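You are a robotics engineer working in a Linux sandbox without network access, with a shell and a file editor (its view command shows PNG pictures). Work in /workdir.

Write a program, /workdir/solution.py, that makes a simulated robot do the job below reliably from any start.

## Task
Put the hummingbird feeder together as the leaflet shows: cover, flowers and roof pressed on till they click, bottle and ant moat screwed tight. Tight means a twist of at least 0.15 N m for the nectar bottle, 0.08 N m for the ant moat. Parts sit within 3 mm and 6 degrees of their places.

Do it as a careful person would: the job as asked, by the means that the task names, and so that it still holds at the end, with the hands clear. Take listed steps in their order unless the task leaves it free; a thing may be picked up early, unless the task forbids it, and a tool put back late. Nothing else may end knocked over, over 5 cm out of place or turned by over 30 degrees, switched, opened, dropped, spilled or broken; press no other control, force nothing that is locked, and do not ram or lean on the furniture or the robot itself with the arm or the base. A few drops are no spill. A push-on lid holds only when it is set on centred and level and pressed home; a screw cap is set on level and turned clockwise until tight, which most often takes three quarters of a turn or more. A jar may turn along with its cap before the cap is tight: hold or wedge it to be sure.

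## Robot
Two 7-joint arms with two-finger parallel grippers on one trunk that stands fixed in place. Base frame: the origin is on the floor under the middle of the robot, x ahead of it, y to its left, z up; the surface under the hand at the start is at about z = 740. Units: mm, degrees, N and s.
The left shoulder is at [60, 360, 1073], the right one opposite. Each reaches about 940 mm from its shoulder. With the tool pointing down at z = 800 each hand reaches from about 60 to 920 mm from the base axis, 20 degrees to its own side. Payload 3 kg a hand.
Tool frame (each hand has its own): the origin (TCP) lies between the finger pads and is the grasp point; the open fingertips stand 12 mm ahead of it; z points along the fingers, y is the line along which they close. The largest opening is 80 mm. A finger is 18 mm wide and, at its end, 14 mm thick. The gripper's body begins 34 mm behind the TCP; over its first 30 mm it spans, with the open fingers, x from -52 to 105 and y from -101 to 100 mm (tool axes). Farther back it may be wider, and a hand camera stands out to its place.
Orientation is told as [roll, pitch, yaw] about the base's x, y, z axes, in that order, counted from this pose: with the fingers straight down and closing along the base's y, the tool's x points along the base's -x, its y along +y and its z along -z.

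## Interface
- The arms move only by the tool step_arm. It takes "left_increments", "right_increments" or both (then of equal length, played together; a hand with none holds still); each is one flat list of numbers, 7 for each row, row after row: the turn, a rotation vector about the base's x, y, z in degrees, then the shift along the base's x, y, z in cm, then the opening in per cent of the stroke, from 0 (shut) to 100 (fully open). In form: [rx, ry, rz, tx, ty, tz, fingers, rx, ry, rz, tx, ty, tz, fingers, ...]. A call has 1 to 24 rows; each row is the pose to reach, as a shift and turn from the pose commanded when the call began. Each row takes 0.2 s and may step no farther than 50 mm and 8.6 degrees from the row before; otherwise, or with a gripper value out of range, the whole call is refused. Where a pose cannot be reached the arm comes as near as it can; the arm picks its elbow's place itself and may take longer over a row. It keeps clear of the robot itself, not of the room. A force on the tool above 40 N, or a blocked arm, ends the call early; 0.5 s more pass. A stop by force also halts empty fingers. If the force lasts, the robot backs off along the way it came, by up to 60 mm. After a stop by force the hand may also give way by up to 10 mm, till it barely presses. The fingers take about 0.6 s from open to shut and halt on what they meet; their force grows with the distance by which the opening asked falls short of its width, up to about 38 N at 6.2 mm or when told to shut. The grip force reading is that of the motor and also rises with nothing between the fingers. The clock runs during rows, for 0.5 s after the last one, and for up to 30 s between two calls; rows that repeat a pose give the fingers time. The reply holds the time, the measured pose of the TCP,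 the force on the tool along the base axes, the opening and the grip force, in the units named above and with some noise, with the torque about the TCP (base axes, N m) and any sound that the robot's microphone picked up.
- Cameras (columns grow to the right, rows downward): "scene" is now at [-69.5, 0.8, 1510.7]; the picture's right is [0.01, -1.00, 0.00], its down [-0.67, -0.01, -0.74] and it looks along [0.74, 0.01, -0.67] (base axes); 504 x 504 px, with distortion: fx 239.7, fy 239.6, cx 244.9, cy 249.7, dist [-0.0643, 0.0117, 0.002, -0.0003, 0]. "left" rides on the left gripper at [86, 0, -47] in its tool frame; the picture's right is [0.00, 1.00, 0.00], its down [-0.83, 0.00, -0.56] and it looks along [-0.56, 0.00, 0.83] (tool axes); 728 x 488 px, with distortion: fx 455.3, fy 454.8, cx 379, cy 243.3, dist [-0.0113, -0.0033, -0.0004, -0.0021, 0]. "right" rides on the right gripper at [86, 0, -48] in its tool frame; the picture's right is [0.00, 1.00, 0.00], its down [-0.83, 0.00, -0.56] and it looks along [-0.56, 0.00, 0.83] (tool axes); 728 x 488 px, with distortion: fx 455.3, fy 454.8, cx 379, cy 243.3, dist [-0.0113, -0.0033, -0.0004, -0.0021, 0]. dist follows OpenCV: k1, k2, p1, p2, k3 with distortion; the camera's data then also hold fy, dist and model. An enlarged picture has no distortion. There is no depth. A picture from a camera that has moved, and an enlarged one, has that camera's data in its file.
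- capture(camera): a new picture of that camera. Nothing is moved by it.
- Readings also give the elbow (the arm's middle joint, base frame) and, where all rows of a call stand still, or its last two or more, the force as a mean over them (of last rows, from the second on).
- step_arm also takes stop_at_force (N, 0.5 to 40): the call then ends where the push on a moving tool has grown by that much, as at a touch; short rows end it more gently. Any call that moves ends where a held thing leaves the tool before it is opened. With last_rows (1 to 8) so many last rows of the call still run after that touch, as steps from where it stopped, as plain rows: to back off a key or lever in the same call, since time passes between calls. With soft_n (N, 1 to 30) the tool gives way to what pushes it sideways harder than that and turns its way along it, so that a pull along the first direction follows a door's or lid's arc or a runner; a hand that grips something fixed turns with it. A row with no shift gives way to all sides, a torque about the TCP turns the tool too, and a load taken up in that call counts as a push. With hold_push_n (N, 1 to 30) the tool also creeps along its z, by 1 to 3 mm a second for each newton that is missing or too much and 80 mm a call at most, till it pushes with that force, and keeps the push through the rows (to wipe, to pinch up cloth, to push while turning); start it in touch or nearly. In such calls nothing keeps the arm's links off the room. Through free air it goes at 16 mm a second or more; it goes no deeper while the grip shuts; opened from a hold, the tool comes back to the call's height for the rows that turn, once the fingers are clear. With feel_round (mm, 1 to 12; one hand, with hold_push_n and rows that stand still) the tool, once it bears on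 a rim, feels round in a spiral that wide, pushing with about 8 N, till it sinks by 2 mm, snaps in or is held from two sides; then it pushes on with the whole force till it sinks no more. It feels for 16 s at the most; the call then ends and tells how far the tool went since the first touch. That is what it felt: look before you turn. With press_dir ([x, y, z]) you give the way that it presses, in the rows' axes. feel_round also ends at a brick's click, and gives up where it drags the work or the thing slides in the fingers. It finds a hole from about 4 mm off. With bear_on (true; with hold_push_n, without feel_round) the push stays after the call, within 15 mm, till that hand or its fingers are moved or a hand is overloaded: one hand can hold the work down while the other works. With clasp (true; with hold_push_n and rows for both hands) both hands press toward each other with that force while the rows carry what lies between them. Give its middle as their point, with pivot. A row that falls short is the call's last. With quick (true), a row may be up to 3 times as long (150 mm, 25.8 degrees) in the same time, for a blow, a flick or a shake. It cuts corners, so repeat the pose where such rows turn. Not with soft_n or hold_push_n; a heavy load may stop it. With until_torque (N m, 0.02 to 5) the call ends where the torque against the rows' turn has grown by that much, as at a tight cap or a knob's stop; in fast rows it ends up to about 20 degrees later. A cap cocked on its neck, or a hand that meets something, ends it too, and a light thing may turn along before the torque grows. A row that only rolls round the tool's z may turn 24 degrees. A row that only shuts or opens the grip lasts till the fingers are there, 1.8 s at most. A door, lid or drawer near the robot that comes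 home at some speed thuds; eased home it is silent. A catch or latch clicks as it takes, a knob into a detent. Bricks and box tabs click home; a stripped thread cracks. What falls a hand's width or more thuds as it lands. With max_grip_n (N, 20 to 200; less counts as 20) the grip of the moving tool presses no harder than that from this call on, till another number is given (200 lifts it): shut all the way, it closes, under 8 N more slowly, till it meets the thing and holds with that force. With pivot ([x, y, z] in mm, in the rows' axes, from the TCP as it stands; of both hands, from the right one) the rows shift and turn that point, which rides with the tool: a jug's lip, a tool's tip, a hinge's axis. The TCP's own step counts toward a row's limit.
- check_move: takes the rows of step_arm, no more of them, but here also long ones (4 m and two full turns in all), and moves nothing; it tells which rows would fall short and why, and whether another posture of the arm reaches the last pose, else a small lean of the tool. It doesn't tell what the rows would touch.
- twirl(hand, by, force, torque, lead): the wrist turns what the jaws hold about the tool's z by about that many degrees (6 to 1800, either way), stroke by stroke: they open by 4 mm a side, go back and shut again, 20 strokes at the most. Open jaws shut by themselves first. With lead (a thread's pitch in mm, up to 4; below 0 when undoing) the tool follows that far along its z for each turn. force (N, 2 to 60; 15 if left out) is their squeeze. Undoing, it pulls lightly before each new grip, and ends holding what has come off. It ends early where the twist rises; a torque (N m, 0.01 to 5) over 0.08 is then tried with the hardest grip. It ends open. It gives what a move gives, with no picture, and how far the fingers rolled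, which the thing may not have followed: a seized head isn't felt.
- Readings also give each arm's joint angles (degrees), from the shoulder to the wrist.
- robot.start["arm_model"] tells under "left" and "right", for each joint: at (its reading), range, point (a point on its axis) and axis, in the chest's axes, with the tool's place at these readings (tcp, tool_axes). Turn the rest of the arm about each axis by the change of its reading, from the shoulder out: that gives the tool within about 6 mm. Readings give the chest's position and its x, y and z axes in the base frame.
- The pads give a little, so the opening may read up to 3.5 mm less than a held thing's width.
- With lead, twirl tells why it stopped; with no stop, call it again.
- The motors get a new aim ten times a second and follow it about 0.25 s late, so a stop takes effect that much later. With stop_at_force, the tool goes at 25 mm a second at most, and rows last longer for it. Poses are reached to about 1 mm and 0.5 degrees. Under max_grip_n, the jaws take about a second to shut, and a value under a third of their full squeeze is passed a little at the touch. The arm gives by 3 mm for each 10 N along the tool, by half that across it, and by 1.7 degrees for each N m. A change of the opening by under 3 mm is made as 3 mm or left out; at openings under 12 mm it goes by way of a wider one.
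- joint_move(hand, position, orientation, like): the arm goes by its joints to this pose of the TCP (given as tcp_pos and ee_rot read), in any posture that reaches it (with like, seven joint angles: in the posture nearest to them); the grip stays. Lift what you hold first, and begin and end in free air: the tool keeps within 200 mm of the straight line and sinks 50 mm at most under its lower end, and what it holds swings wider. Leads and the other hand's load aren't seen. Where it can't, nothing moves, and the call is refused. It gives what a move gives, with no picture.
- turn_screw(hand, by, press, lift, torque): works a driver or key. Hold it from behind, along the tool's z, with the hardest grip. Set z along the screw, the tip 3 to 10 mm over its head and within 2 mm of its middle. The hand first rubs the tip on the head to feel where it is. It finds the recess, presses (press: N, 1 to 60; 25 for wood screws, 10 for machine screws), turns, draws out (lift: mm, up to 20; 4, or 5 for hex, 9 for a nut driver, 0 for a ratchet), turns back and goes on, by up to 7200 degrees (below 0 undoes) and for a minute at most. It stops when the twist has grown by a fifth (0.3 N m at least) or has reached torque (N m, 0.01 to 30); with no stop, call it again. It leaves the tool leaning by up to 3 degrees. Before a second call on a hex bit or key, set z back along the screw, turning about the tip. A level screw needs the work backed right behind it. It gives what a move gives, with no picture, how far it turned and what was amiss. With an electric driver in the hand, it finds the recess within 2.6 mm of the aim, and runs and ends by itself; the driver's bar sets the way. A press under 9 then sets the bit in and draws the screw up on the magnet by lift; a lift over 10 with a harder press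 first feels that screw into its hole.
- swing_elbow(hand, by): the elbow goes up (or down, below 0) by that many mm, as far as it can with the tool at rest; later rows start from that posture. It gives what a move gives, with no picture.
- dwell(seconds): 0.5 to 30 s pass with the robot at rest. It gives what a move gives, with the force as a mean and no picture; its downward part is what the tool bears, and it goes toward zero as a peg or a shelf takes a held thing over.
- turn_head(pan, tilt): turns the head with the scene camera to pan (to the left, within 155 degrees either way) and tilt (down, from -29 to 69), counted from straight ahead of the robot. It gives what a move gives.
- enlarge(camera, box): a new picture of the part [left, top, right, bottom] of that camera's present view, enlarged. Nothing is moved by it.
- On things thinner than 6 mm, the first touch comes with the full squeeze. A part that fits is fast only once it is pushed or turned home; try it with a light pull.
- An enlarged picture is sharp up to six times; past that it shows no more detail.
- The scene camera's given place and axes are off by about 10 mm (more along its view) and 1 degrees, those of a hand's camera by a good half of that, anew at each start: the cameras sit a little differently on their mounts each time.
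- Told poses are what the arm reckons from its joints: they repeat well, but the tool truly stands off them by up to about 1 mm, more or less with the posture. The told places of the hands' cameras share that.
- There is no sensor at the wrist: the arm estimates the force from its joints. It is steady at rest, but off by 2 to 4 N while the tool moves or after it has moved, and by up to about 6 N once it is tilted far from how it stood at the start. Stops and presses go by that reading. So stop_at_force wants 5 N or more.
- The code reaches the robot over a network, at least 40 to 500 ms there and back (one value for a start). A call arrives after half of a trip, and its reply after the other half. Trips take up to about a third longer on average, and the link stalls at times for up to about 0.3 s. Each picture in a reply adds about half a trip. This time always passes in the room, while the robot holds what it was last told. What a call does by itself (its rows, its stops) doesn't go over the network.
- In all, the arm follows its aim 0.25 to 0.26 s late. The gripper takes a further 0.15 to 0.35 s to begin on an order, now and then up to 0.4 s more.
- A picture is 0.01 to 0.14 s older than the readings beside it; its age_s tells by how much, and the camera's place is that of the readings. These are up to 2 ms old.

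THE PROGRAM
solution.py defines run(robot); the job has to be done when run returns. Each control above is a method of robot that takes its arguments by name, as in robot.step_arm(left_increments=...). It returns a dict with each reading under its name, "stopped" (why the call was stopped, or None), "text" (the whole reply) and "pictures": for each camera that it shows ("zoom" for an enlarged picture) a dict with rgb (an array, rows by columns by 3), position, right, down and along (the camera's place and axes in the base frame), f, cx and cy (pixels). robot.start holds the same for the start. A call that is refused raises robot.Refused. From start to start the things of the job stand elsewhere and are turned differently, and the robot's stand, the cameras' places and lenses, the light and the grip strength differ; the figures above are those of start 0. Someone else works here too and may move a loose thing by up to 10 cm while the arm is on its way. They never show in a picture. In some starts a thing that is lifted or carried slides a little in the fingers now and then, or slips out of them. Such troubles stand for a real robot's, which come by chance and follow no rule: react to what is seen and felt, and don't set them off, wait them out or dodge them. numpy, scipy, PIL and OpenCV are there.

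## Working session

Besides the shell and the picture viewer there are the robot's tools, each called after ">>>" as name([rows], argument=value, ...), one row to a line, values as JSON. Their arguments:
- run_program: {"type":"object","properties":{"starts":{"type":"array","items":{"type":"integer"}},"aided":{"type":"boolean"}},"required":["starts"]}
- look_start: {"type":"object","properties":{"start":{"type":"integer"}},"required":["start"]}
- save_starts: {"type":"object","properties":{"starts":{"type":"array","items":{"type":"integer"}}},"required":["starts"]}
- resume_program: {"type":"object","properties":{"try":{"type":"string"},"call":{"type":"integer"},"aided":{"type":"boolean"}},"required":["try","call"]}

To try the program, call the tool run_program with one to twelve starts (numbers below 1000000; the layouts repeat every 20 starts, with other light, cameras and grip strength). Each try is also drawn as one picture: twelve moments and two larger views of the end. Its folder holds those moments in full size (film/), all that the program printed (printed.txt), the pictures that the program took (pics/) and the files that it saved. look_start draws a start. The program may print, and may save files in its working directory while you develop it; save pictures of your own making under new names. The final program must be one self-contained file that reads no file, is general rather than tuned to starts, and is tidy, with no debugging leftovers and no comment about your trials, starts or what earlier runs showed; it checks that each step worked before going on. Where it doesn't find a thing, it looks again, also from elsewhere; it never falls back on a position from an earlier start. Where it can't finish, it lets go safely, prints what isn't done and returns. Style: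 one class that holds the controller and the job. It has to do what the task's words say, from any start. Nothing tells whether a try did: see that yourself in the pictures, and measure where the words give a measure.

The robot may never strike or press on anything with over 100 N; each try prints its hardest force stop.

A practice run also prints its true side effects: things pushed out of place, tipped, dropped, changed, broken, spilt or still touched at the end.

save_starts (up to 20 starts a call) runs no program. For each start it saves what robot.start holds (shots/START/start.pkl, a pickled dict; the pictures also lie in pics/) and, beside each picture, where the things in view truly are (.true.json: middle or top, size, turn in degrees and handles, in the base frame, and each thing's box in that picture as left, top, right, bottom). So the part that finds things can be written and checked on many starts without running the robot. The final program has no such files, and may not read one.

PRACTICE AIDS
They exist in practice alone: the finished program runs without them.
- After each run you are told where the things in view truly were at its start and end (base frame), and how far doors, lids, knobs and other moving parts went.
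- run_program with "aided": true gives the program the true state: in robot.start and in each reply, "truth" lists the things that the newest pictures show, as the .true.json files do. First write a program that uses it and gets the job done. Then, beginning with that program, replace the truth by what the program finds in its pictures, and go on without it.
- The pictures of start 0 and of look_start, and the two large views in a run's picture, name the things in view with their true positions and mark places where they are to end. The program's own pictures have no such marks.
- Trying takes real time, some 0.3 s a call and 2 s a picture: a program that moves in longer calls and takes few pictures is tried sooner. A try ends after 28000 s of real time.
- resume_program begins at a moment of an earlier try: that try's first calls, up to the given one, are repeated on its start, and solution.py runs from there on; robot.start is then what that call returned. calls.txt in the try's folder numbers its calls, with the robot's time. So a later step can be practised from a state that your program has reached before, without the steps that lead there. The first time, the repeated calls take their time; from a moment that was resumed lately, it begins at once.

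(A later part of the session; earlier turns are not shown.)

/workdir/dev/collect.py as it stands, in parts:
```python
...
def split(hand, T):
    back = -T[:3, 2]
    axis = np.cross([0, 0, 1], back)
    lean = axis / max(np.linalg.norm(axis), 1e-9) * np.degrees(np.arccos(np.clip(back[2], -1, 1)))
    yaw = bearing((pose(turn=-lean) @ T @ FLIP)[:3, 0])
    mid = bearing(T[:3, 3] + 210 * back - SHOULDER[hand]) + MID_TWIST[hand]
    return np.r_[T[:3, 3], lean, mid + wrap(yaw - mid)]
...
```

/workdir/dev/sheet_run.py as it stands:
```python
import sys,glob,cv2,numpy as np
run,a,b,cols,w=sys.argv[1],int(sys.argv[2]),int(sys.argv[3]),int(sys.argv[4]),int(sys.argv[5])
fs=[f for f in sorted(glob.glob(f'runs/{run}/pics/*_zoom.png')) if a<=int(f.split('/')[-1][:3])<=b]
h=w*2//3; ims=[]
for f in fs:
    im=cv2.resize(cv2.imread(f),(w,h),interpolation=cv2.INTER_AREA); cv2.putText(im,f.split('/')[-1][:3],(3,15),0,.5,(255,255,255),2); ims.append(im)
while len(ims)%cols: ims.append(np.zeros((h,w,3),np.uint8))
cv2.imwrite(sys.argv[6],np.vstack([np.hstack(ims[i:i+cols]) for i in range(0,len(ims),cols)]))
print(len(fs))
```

View /workdir/pics/s179.png

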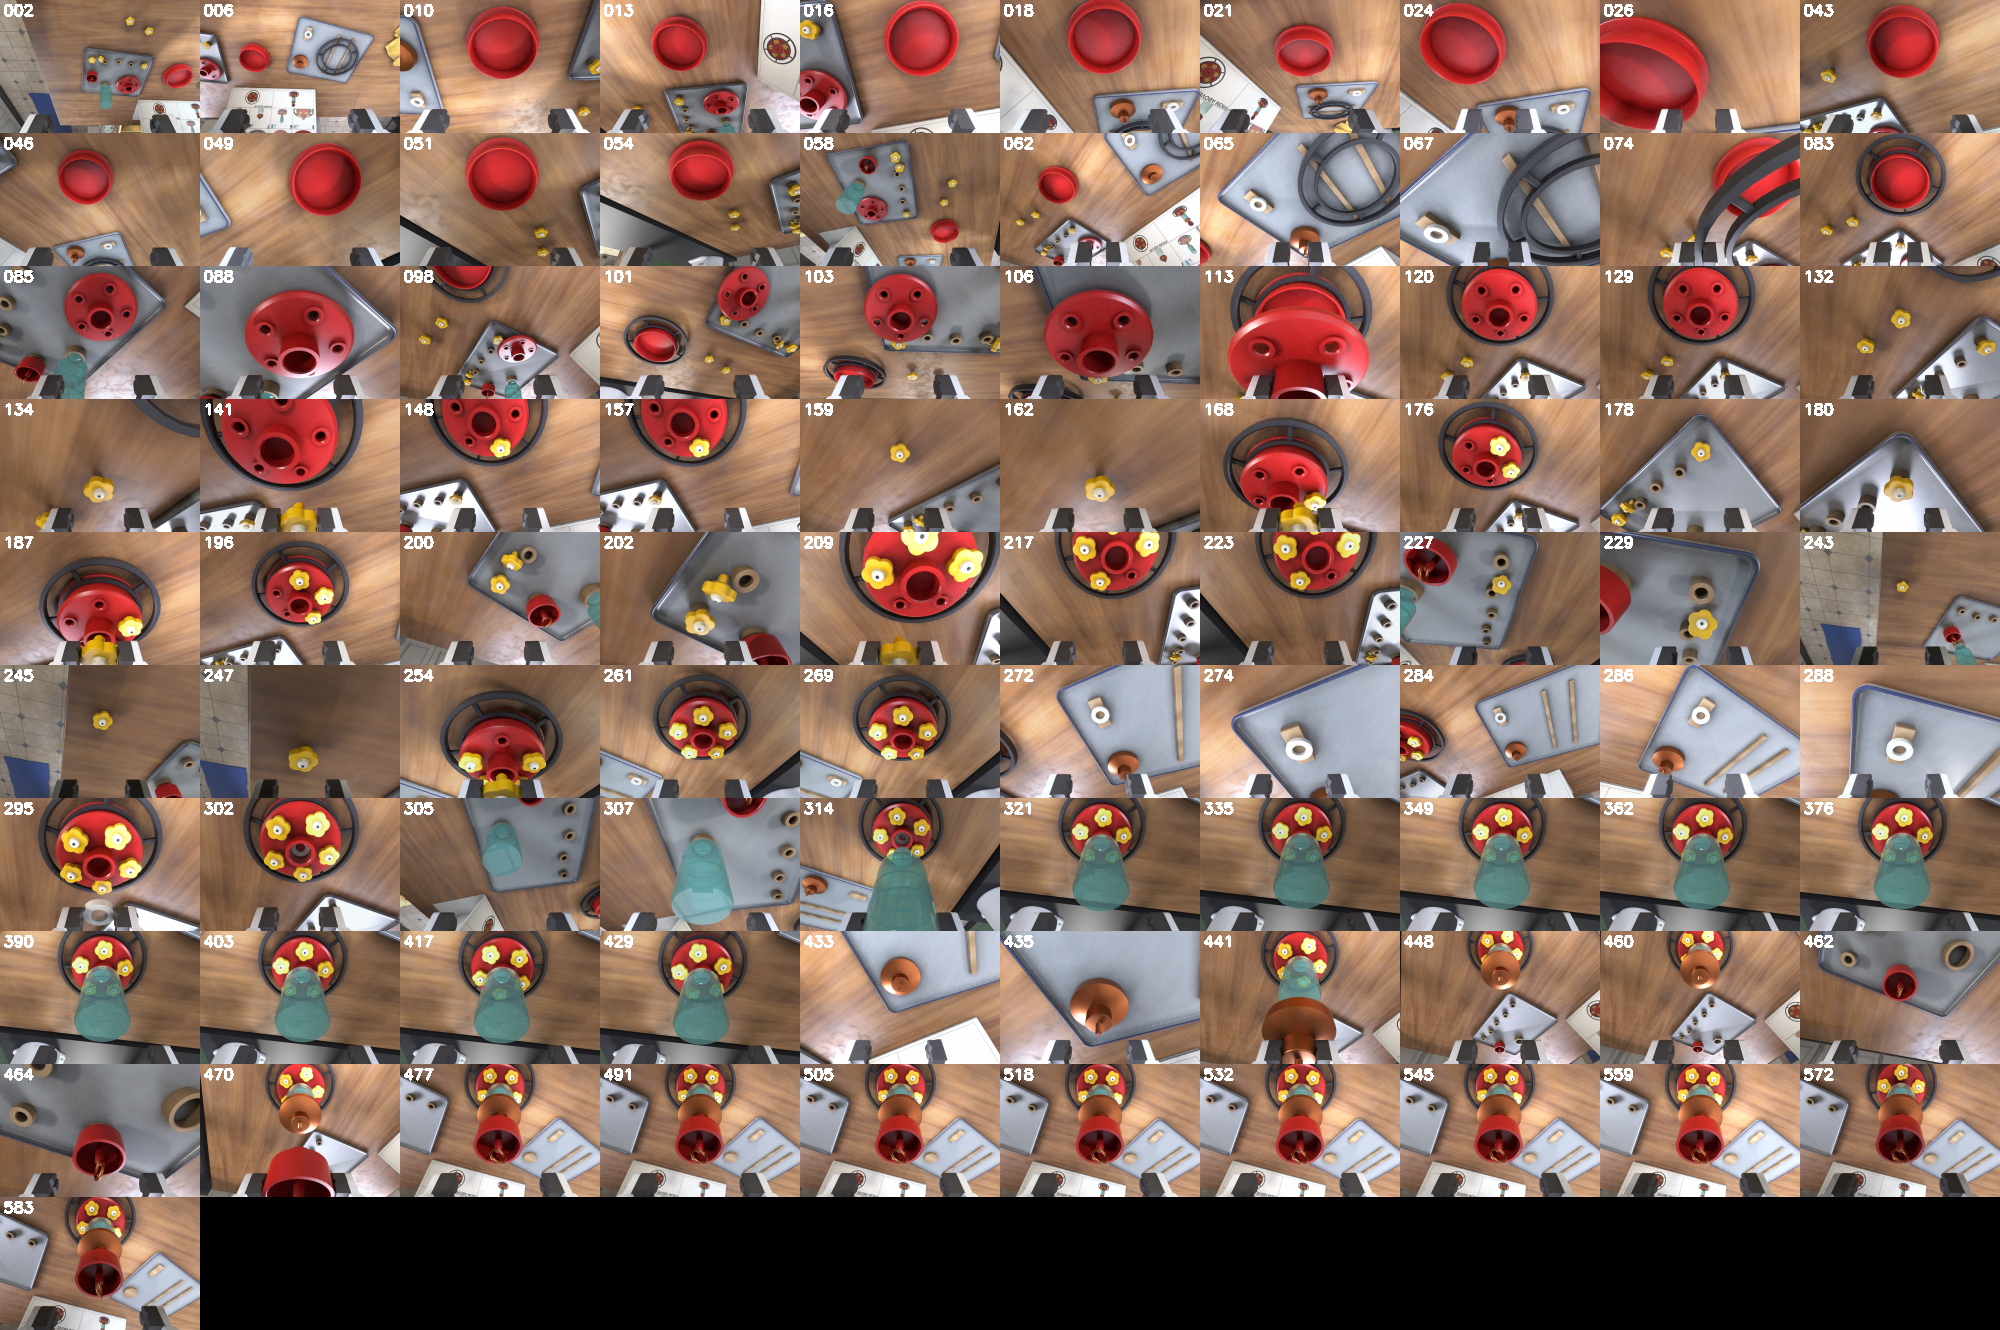

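View /workdir/pics/s169.png

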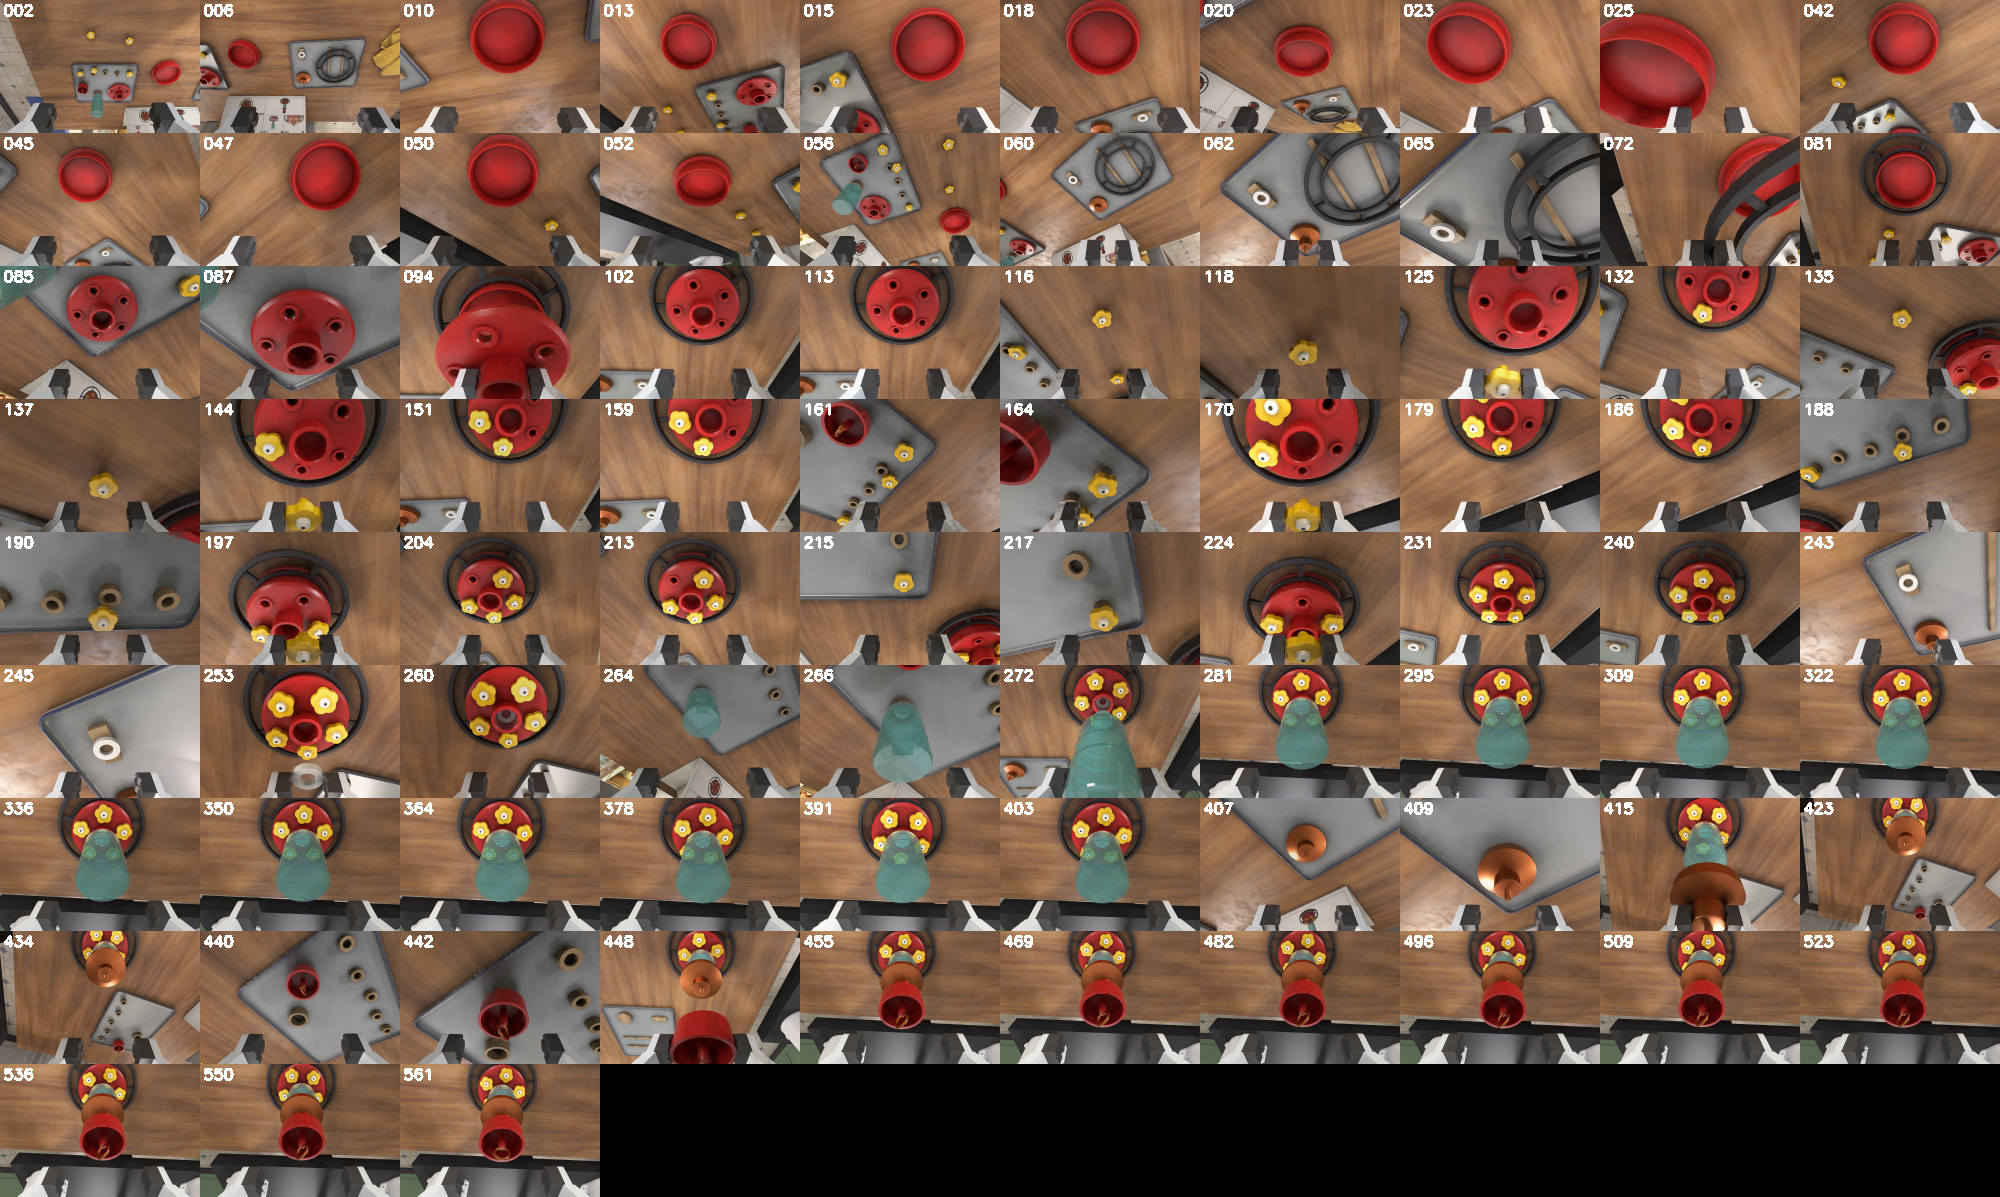

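View /workdir/pics/s175.png

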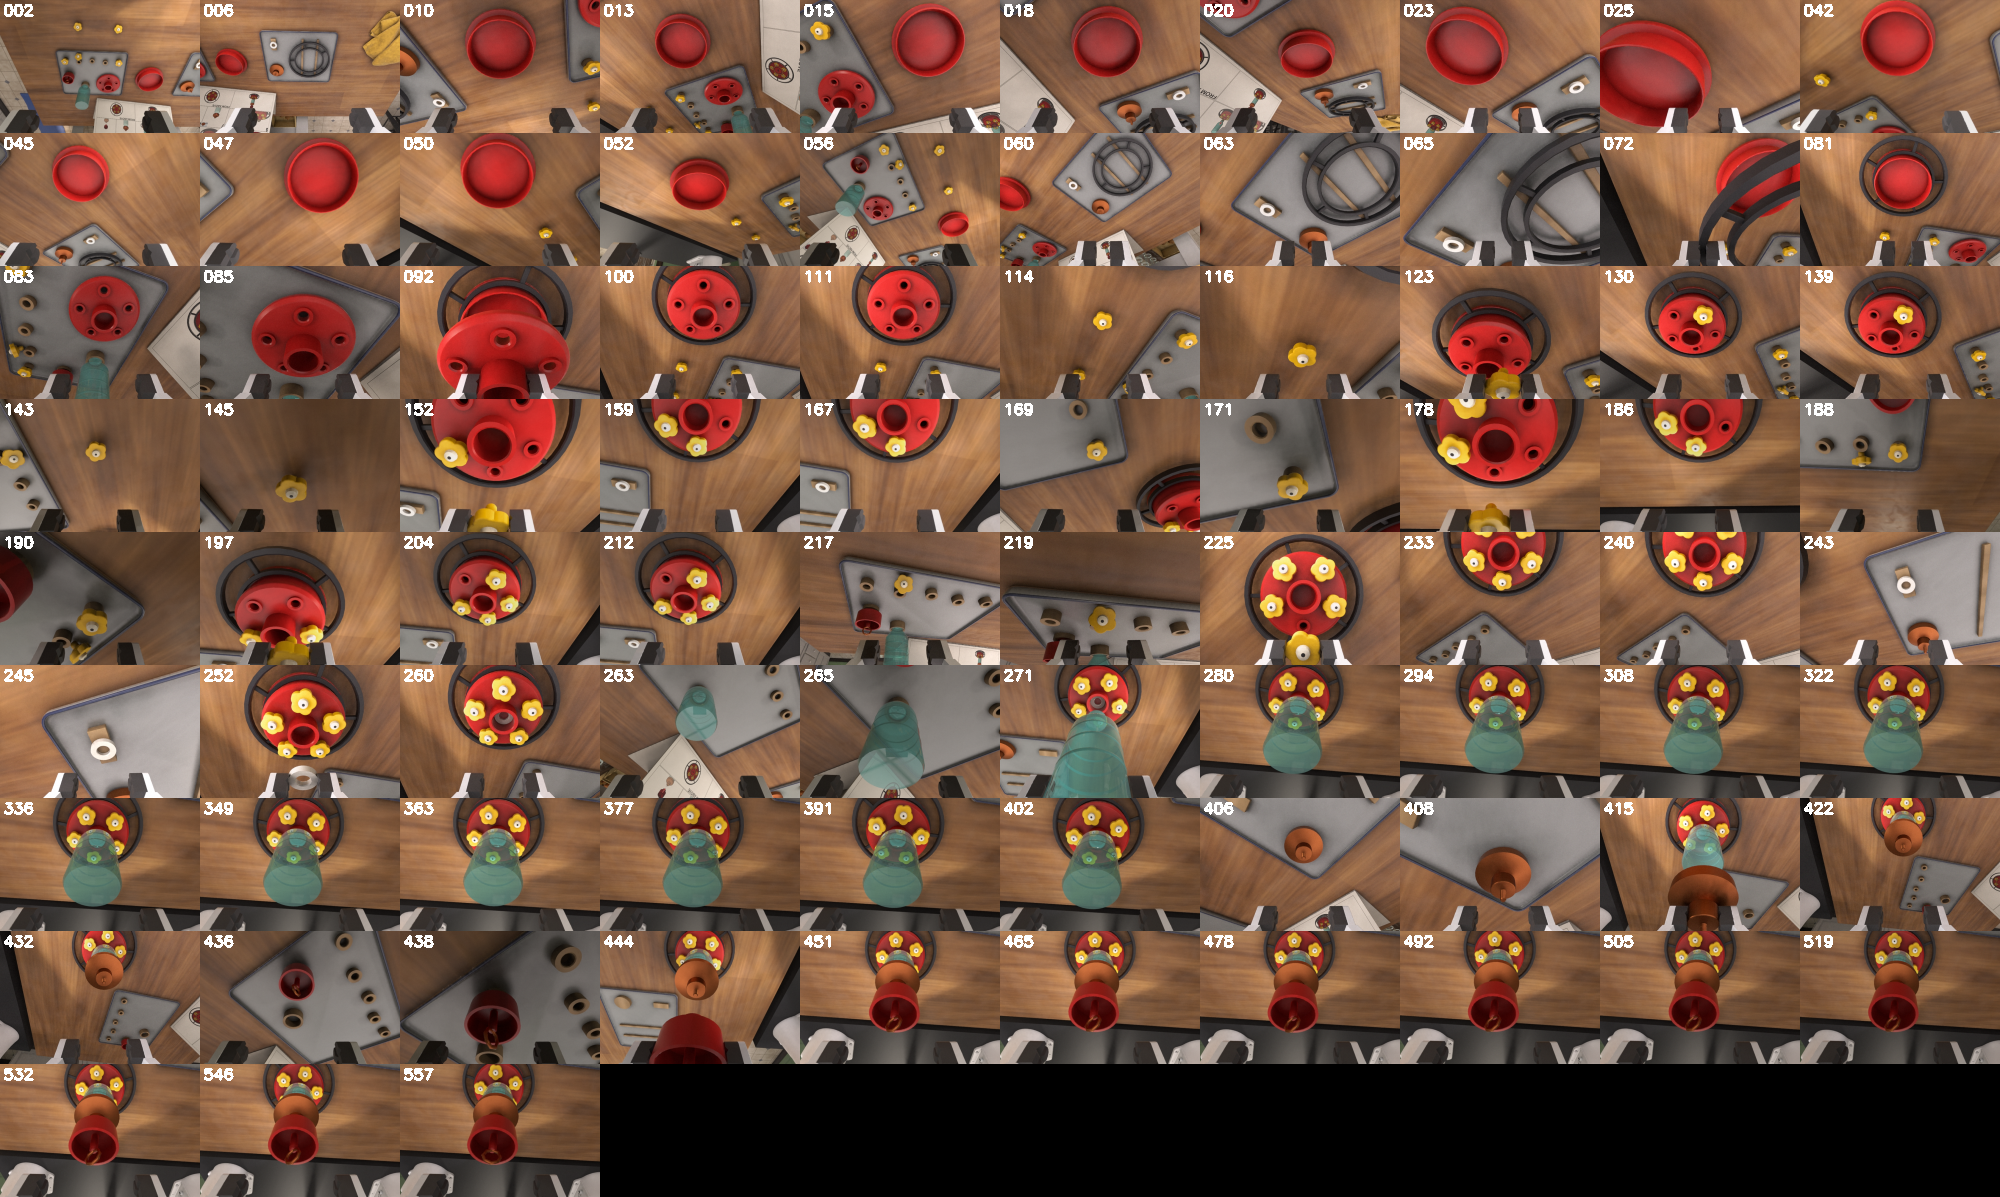

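View /workdir/pics/s176.png

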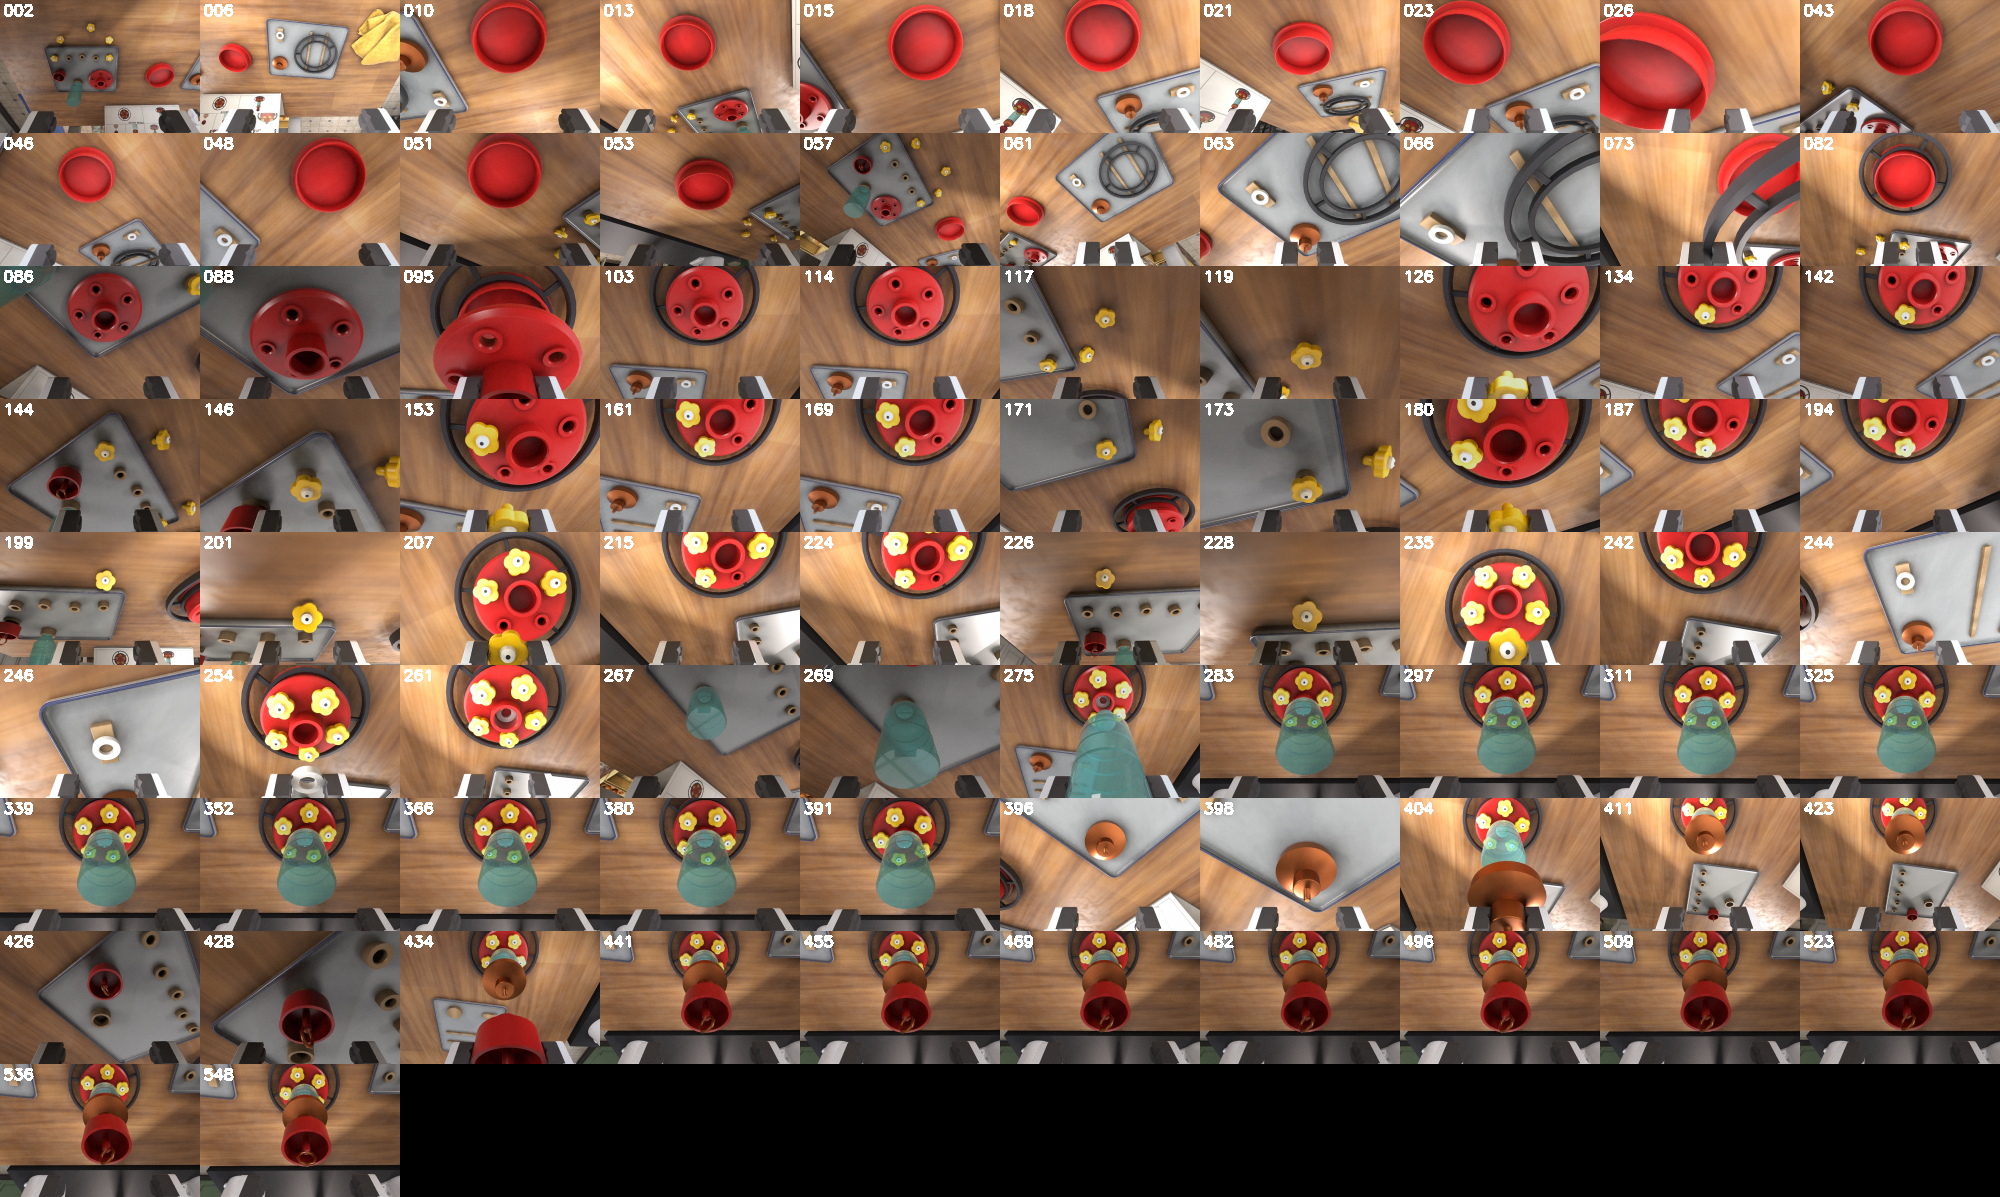

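```bash
cd /workdir && cat > dev/before_bottle.py <<'E'
import glob,cv2,numpy as np
ims=[]
for s in (177,178,181,182):
    fs=sorted(glob.glob(f'runs/060_start{s}/pics/*_zoom.png')); row=[]
    teal=lambda f:(lambda h:((h[...,0]>75)&(h[...,0]<100)&(h[...,1]>60)).mean())(cv2.cvtColor(cv2.imread(f),cv2.COLOR_BGR2HSV))
    k=next(i for i,f in enumerate(fs) if i>40 and teal(f)>0.06)
    for f in (fs[k-3],fs[k-2],fs[k-1],fs[-1]):
        im=cv2.resize(cv2.imread(f),(480,320),interpolation=cv2.INTER_AREA); cv2.putText(im,f'{s} '+f.split('/')[-1][:3],(3,20),0,.7,(255,255,255),2); row.append(im)
    ims.append(np.hstack(row))
cv2.imwrite('pics/a.png',np.vstack(ims))
E
python dev/before_bottle.py; python dev/sheet_run.py 060_start184 100 330 10 200 pics/s184.png; python dev/sheet_run.py 060_start181 225 300 6 300 pics/s181w.png
```

```text
40
14
```

View /workdir/pics/a.png

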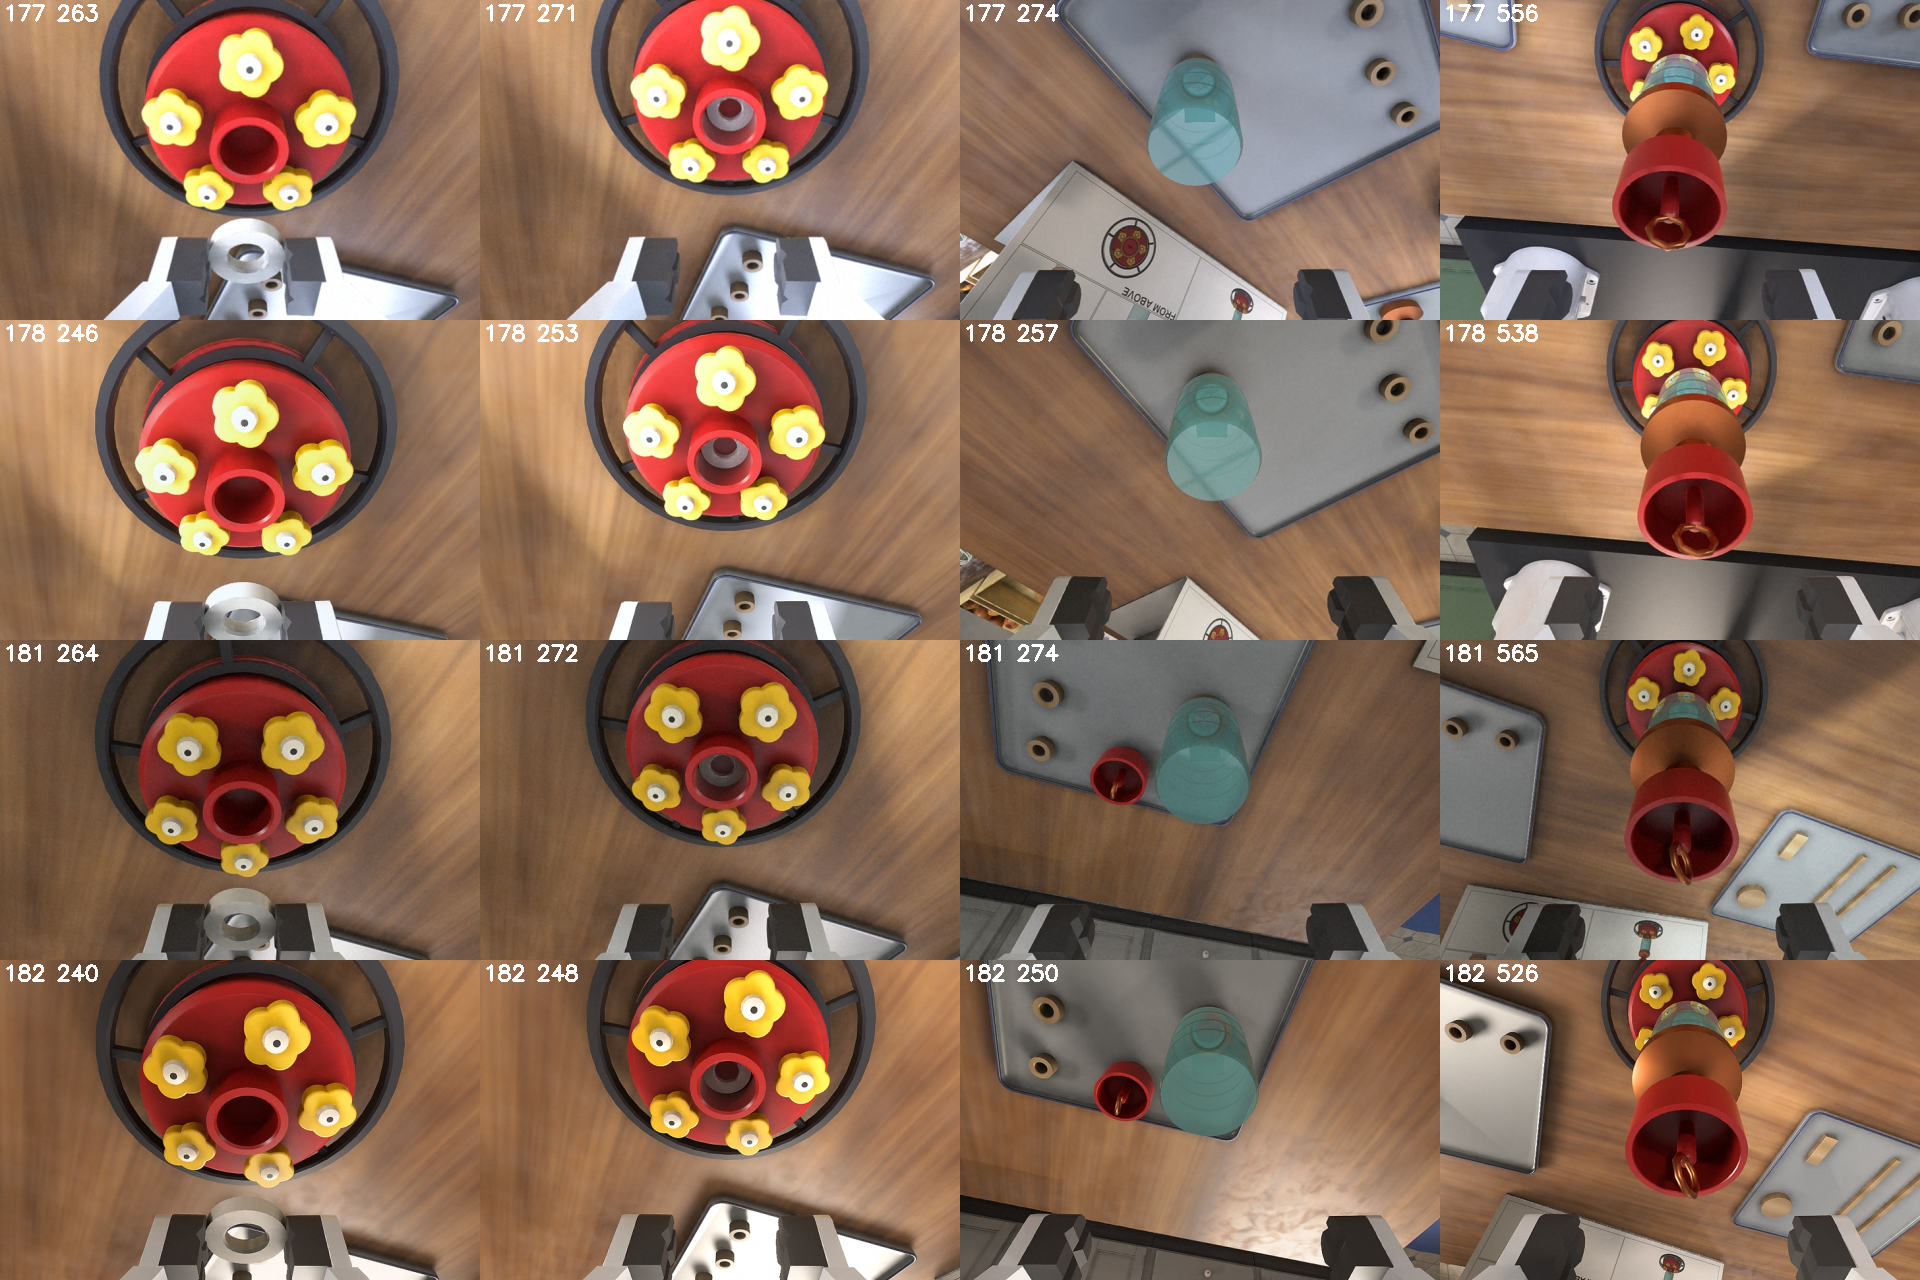

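View /workdir/pics/s181w.png

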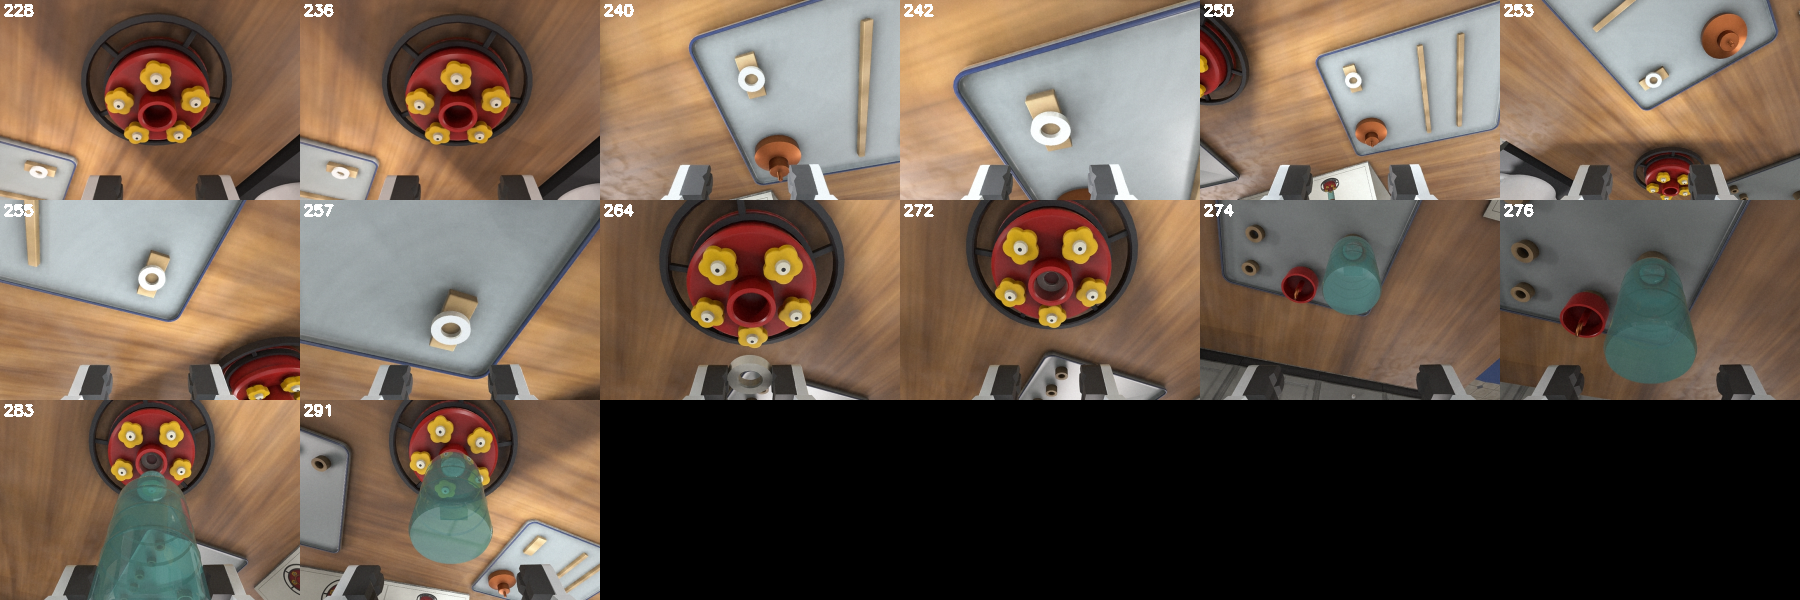

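```bash
cd /workdir && cmp solution.py runs/060_start185/solution.py && echo "same as tried"; grep -c "^class " solution.py; grep -n -E "open\(|truth|pickle|imwrite|imread|np\.load|aided|TODO|debug" solution.py; grep -n -i -E "#.*(trial|start [0-9]|earlier run)" solution.py; grep -n "print(" solution.py; sed -n 1,22p solution.py; tail -5 solution.py; python -m pyflakes solution.py 2>&1 | head
```

```text
same as tried
1
1658:                print(f"Mishap: {trouble}.")
1669:            print("Not done: a part that had clicked in was heard to come loose again.")
1671:            print("Not done: " + ", ".join(kind for _, kind in steps) + ".")
1673:            print("The feeder is assembled.")
"""Put the hummingbird feeder together with two arms and their hand cameras.

Lengths are in mm and angles in degrees. A pose is a 4 x 4 matrix in the base
frame; a part's own frame has its origin under its foot and z along its axis.
"""
from contextlib import suppress
from copy import copy
from itertools import product
from types import SimpleNamespace

import cv2
import numpy as np
from scipy.spatial import cKDTree
from scipy.spatial.transform import Rotation

# ------------------------------------------------------------------ geometry

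UP = np.array([0.0, 0.0, 1.0])
POINT_DOWN = np.diag([-1.0, 1.0, -1.0, 1.0])
TABLE = 740.0
SHOULDER = {"left": np.array([60.0, 360.0, 1073.0]), "right": np.array([60.0, -360.0, 1073.0])}
UPPER_ARM, FOREARM = 326.6, 392.8
            print("The feeder is assembled.")


def run(robot):
    FeederAssembly(robot).run()
python3.13: No module named pyflakes
```

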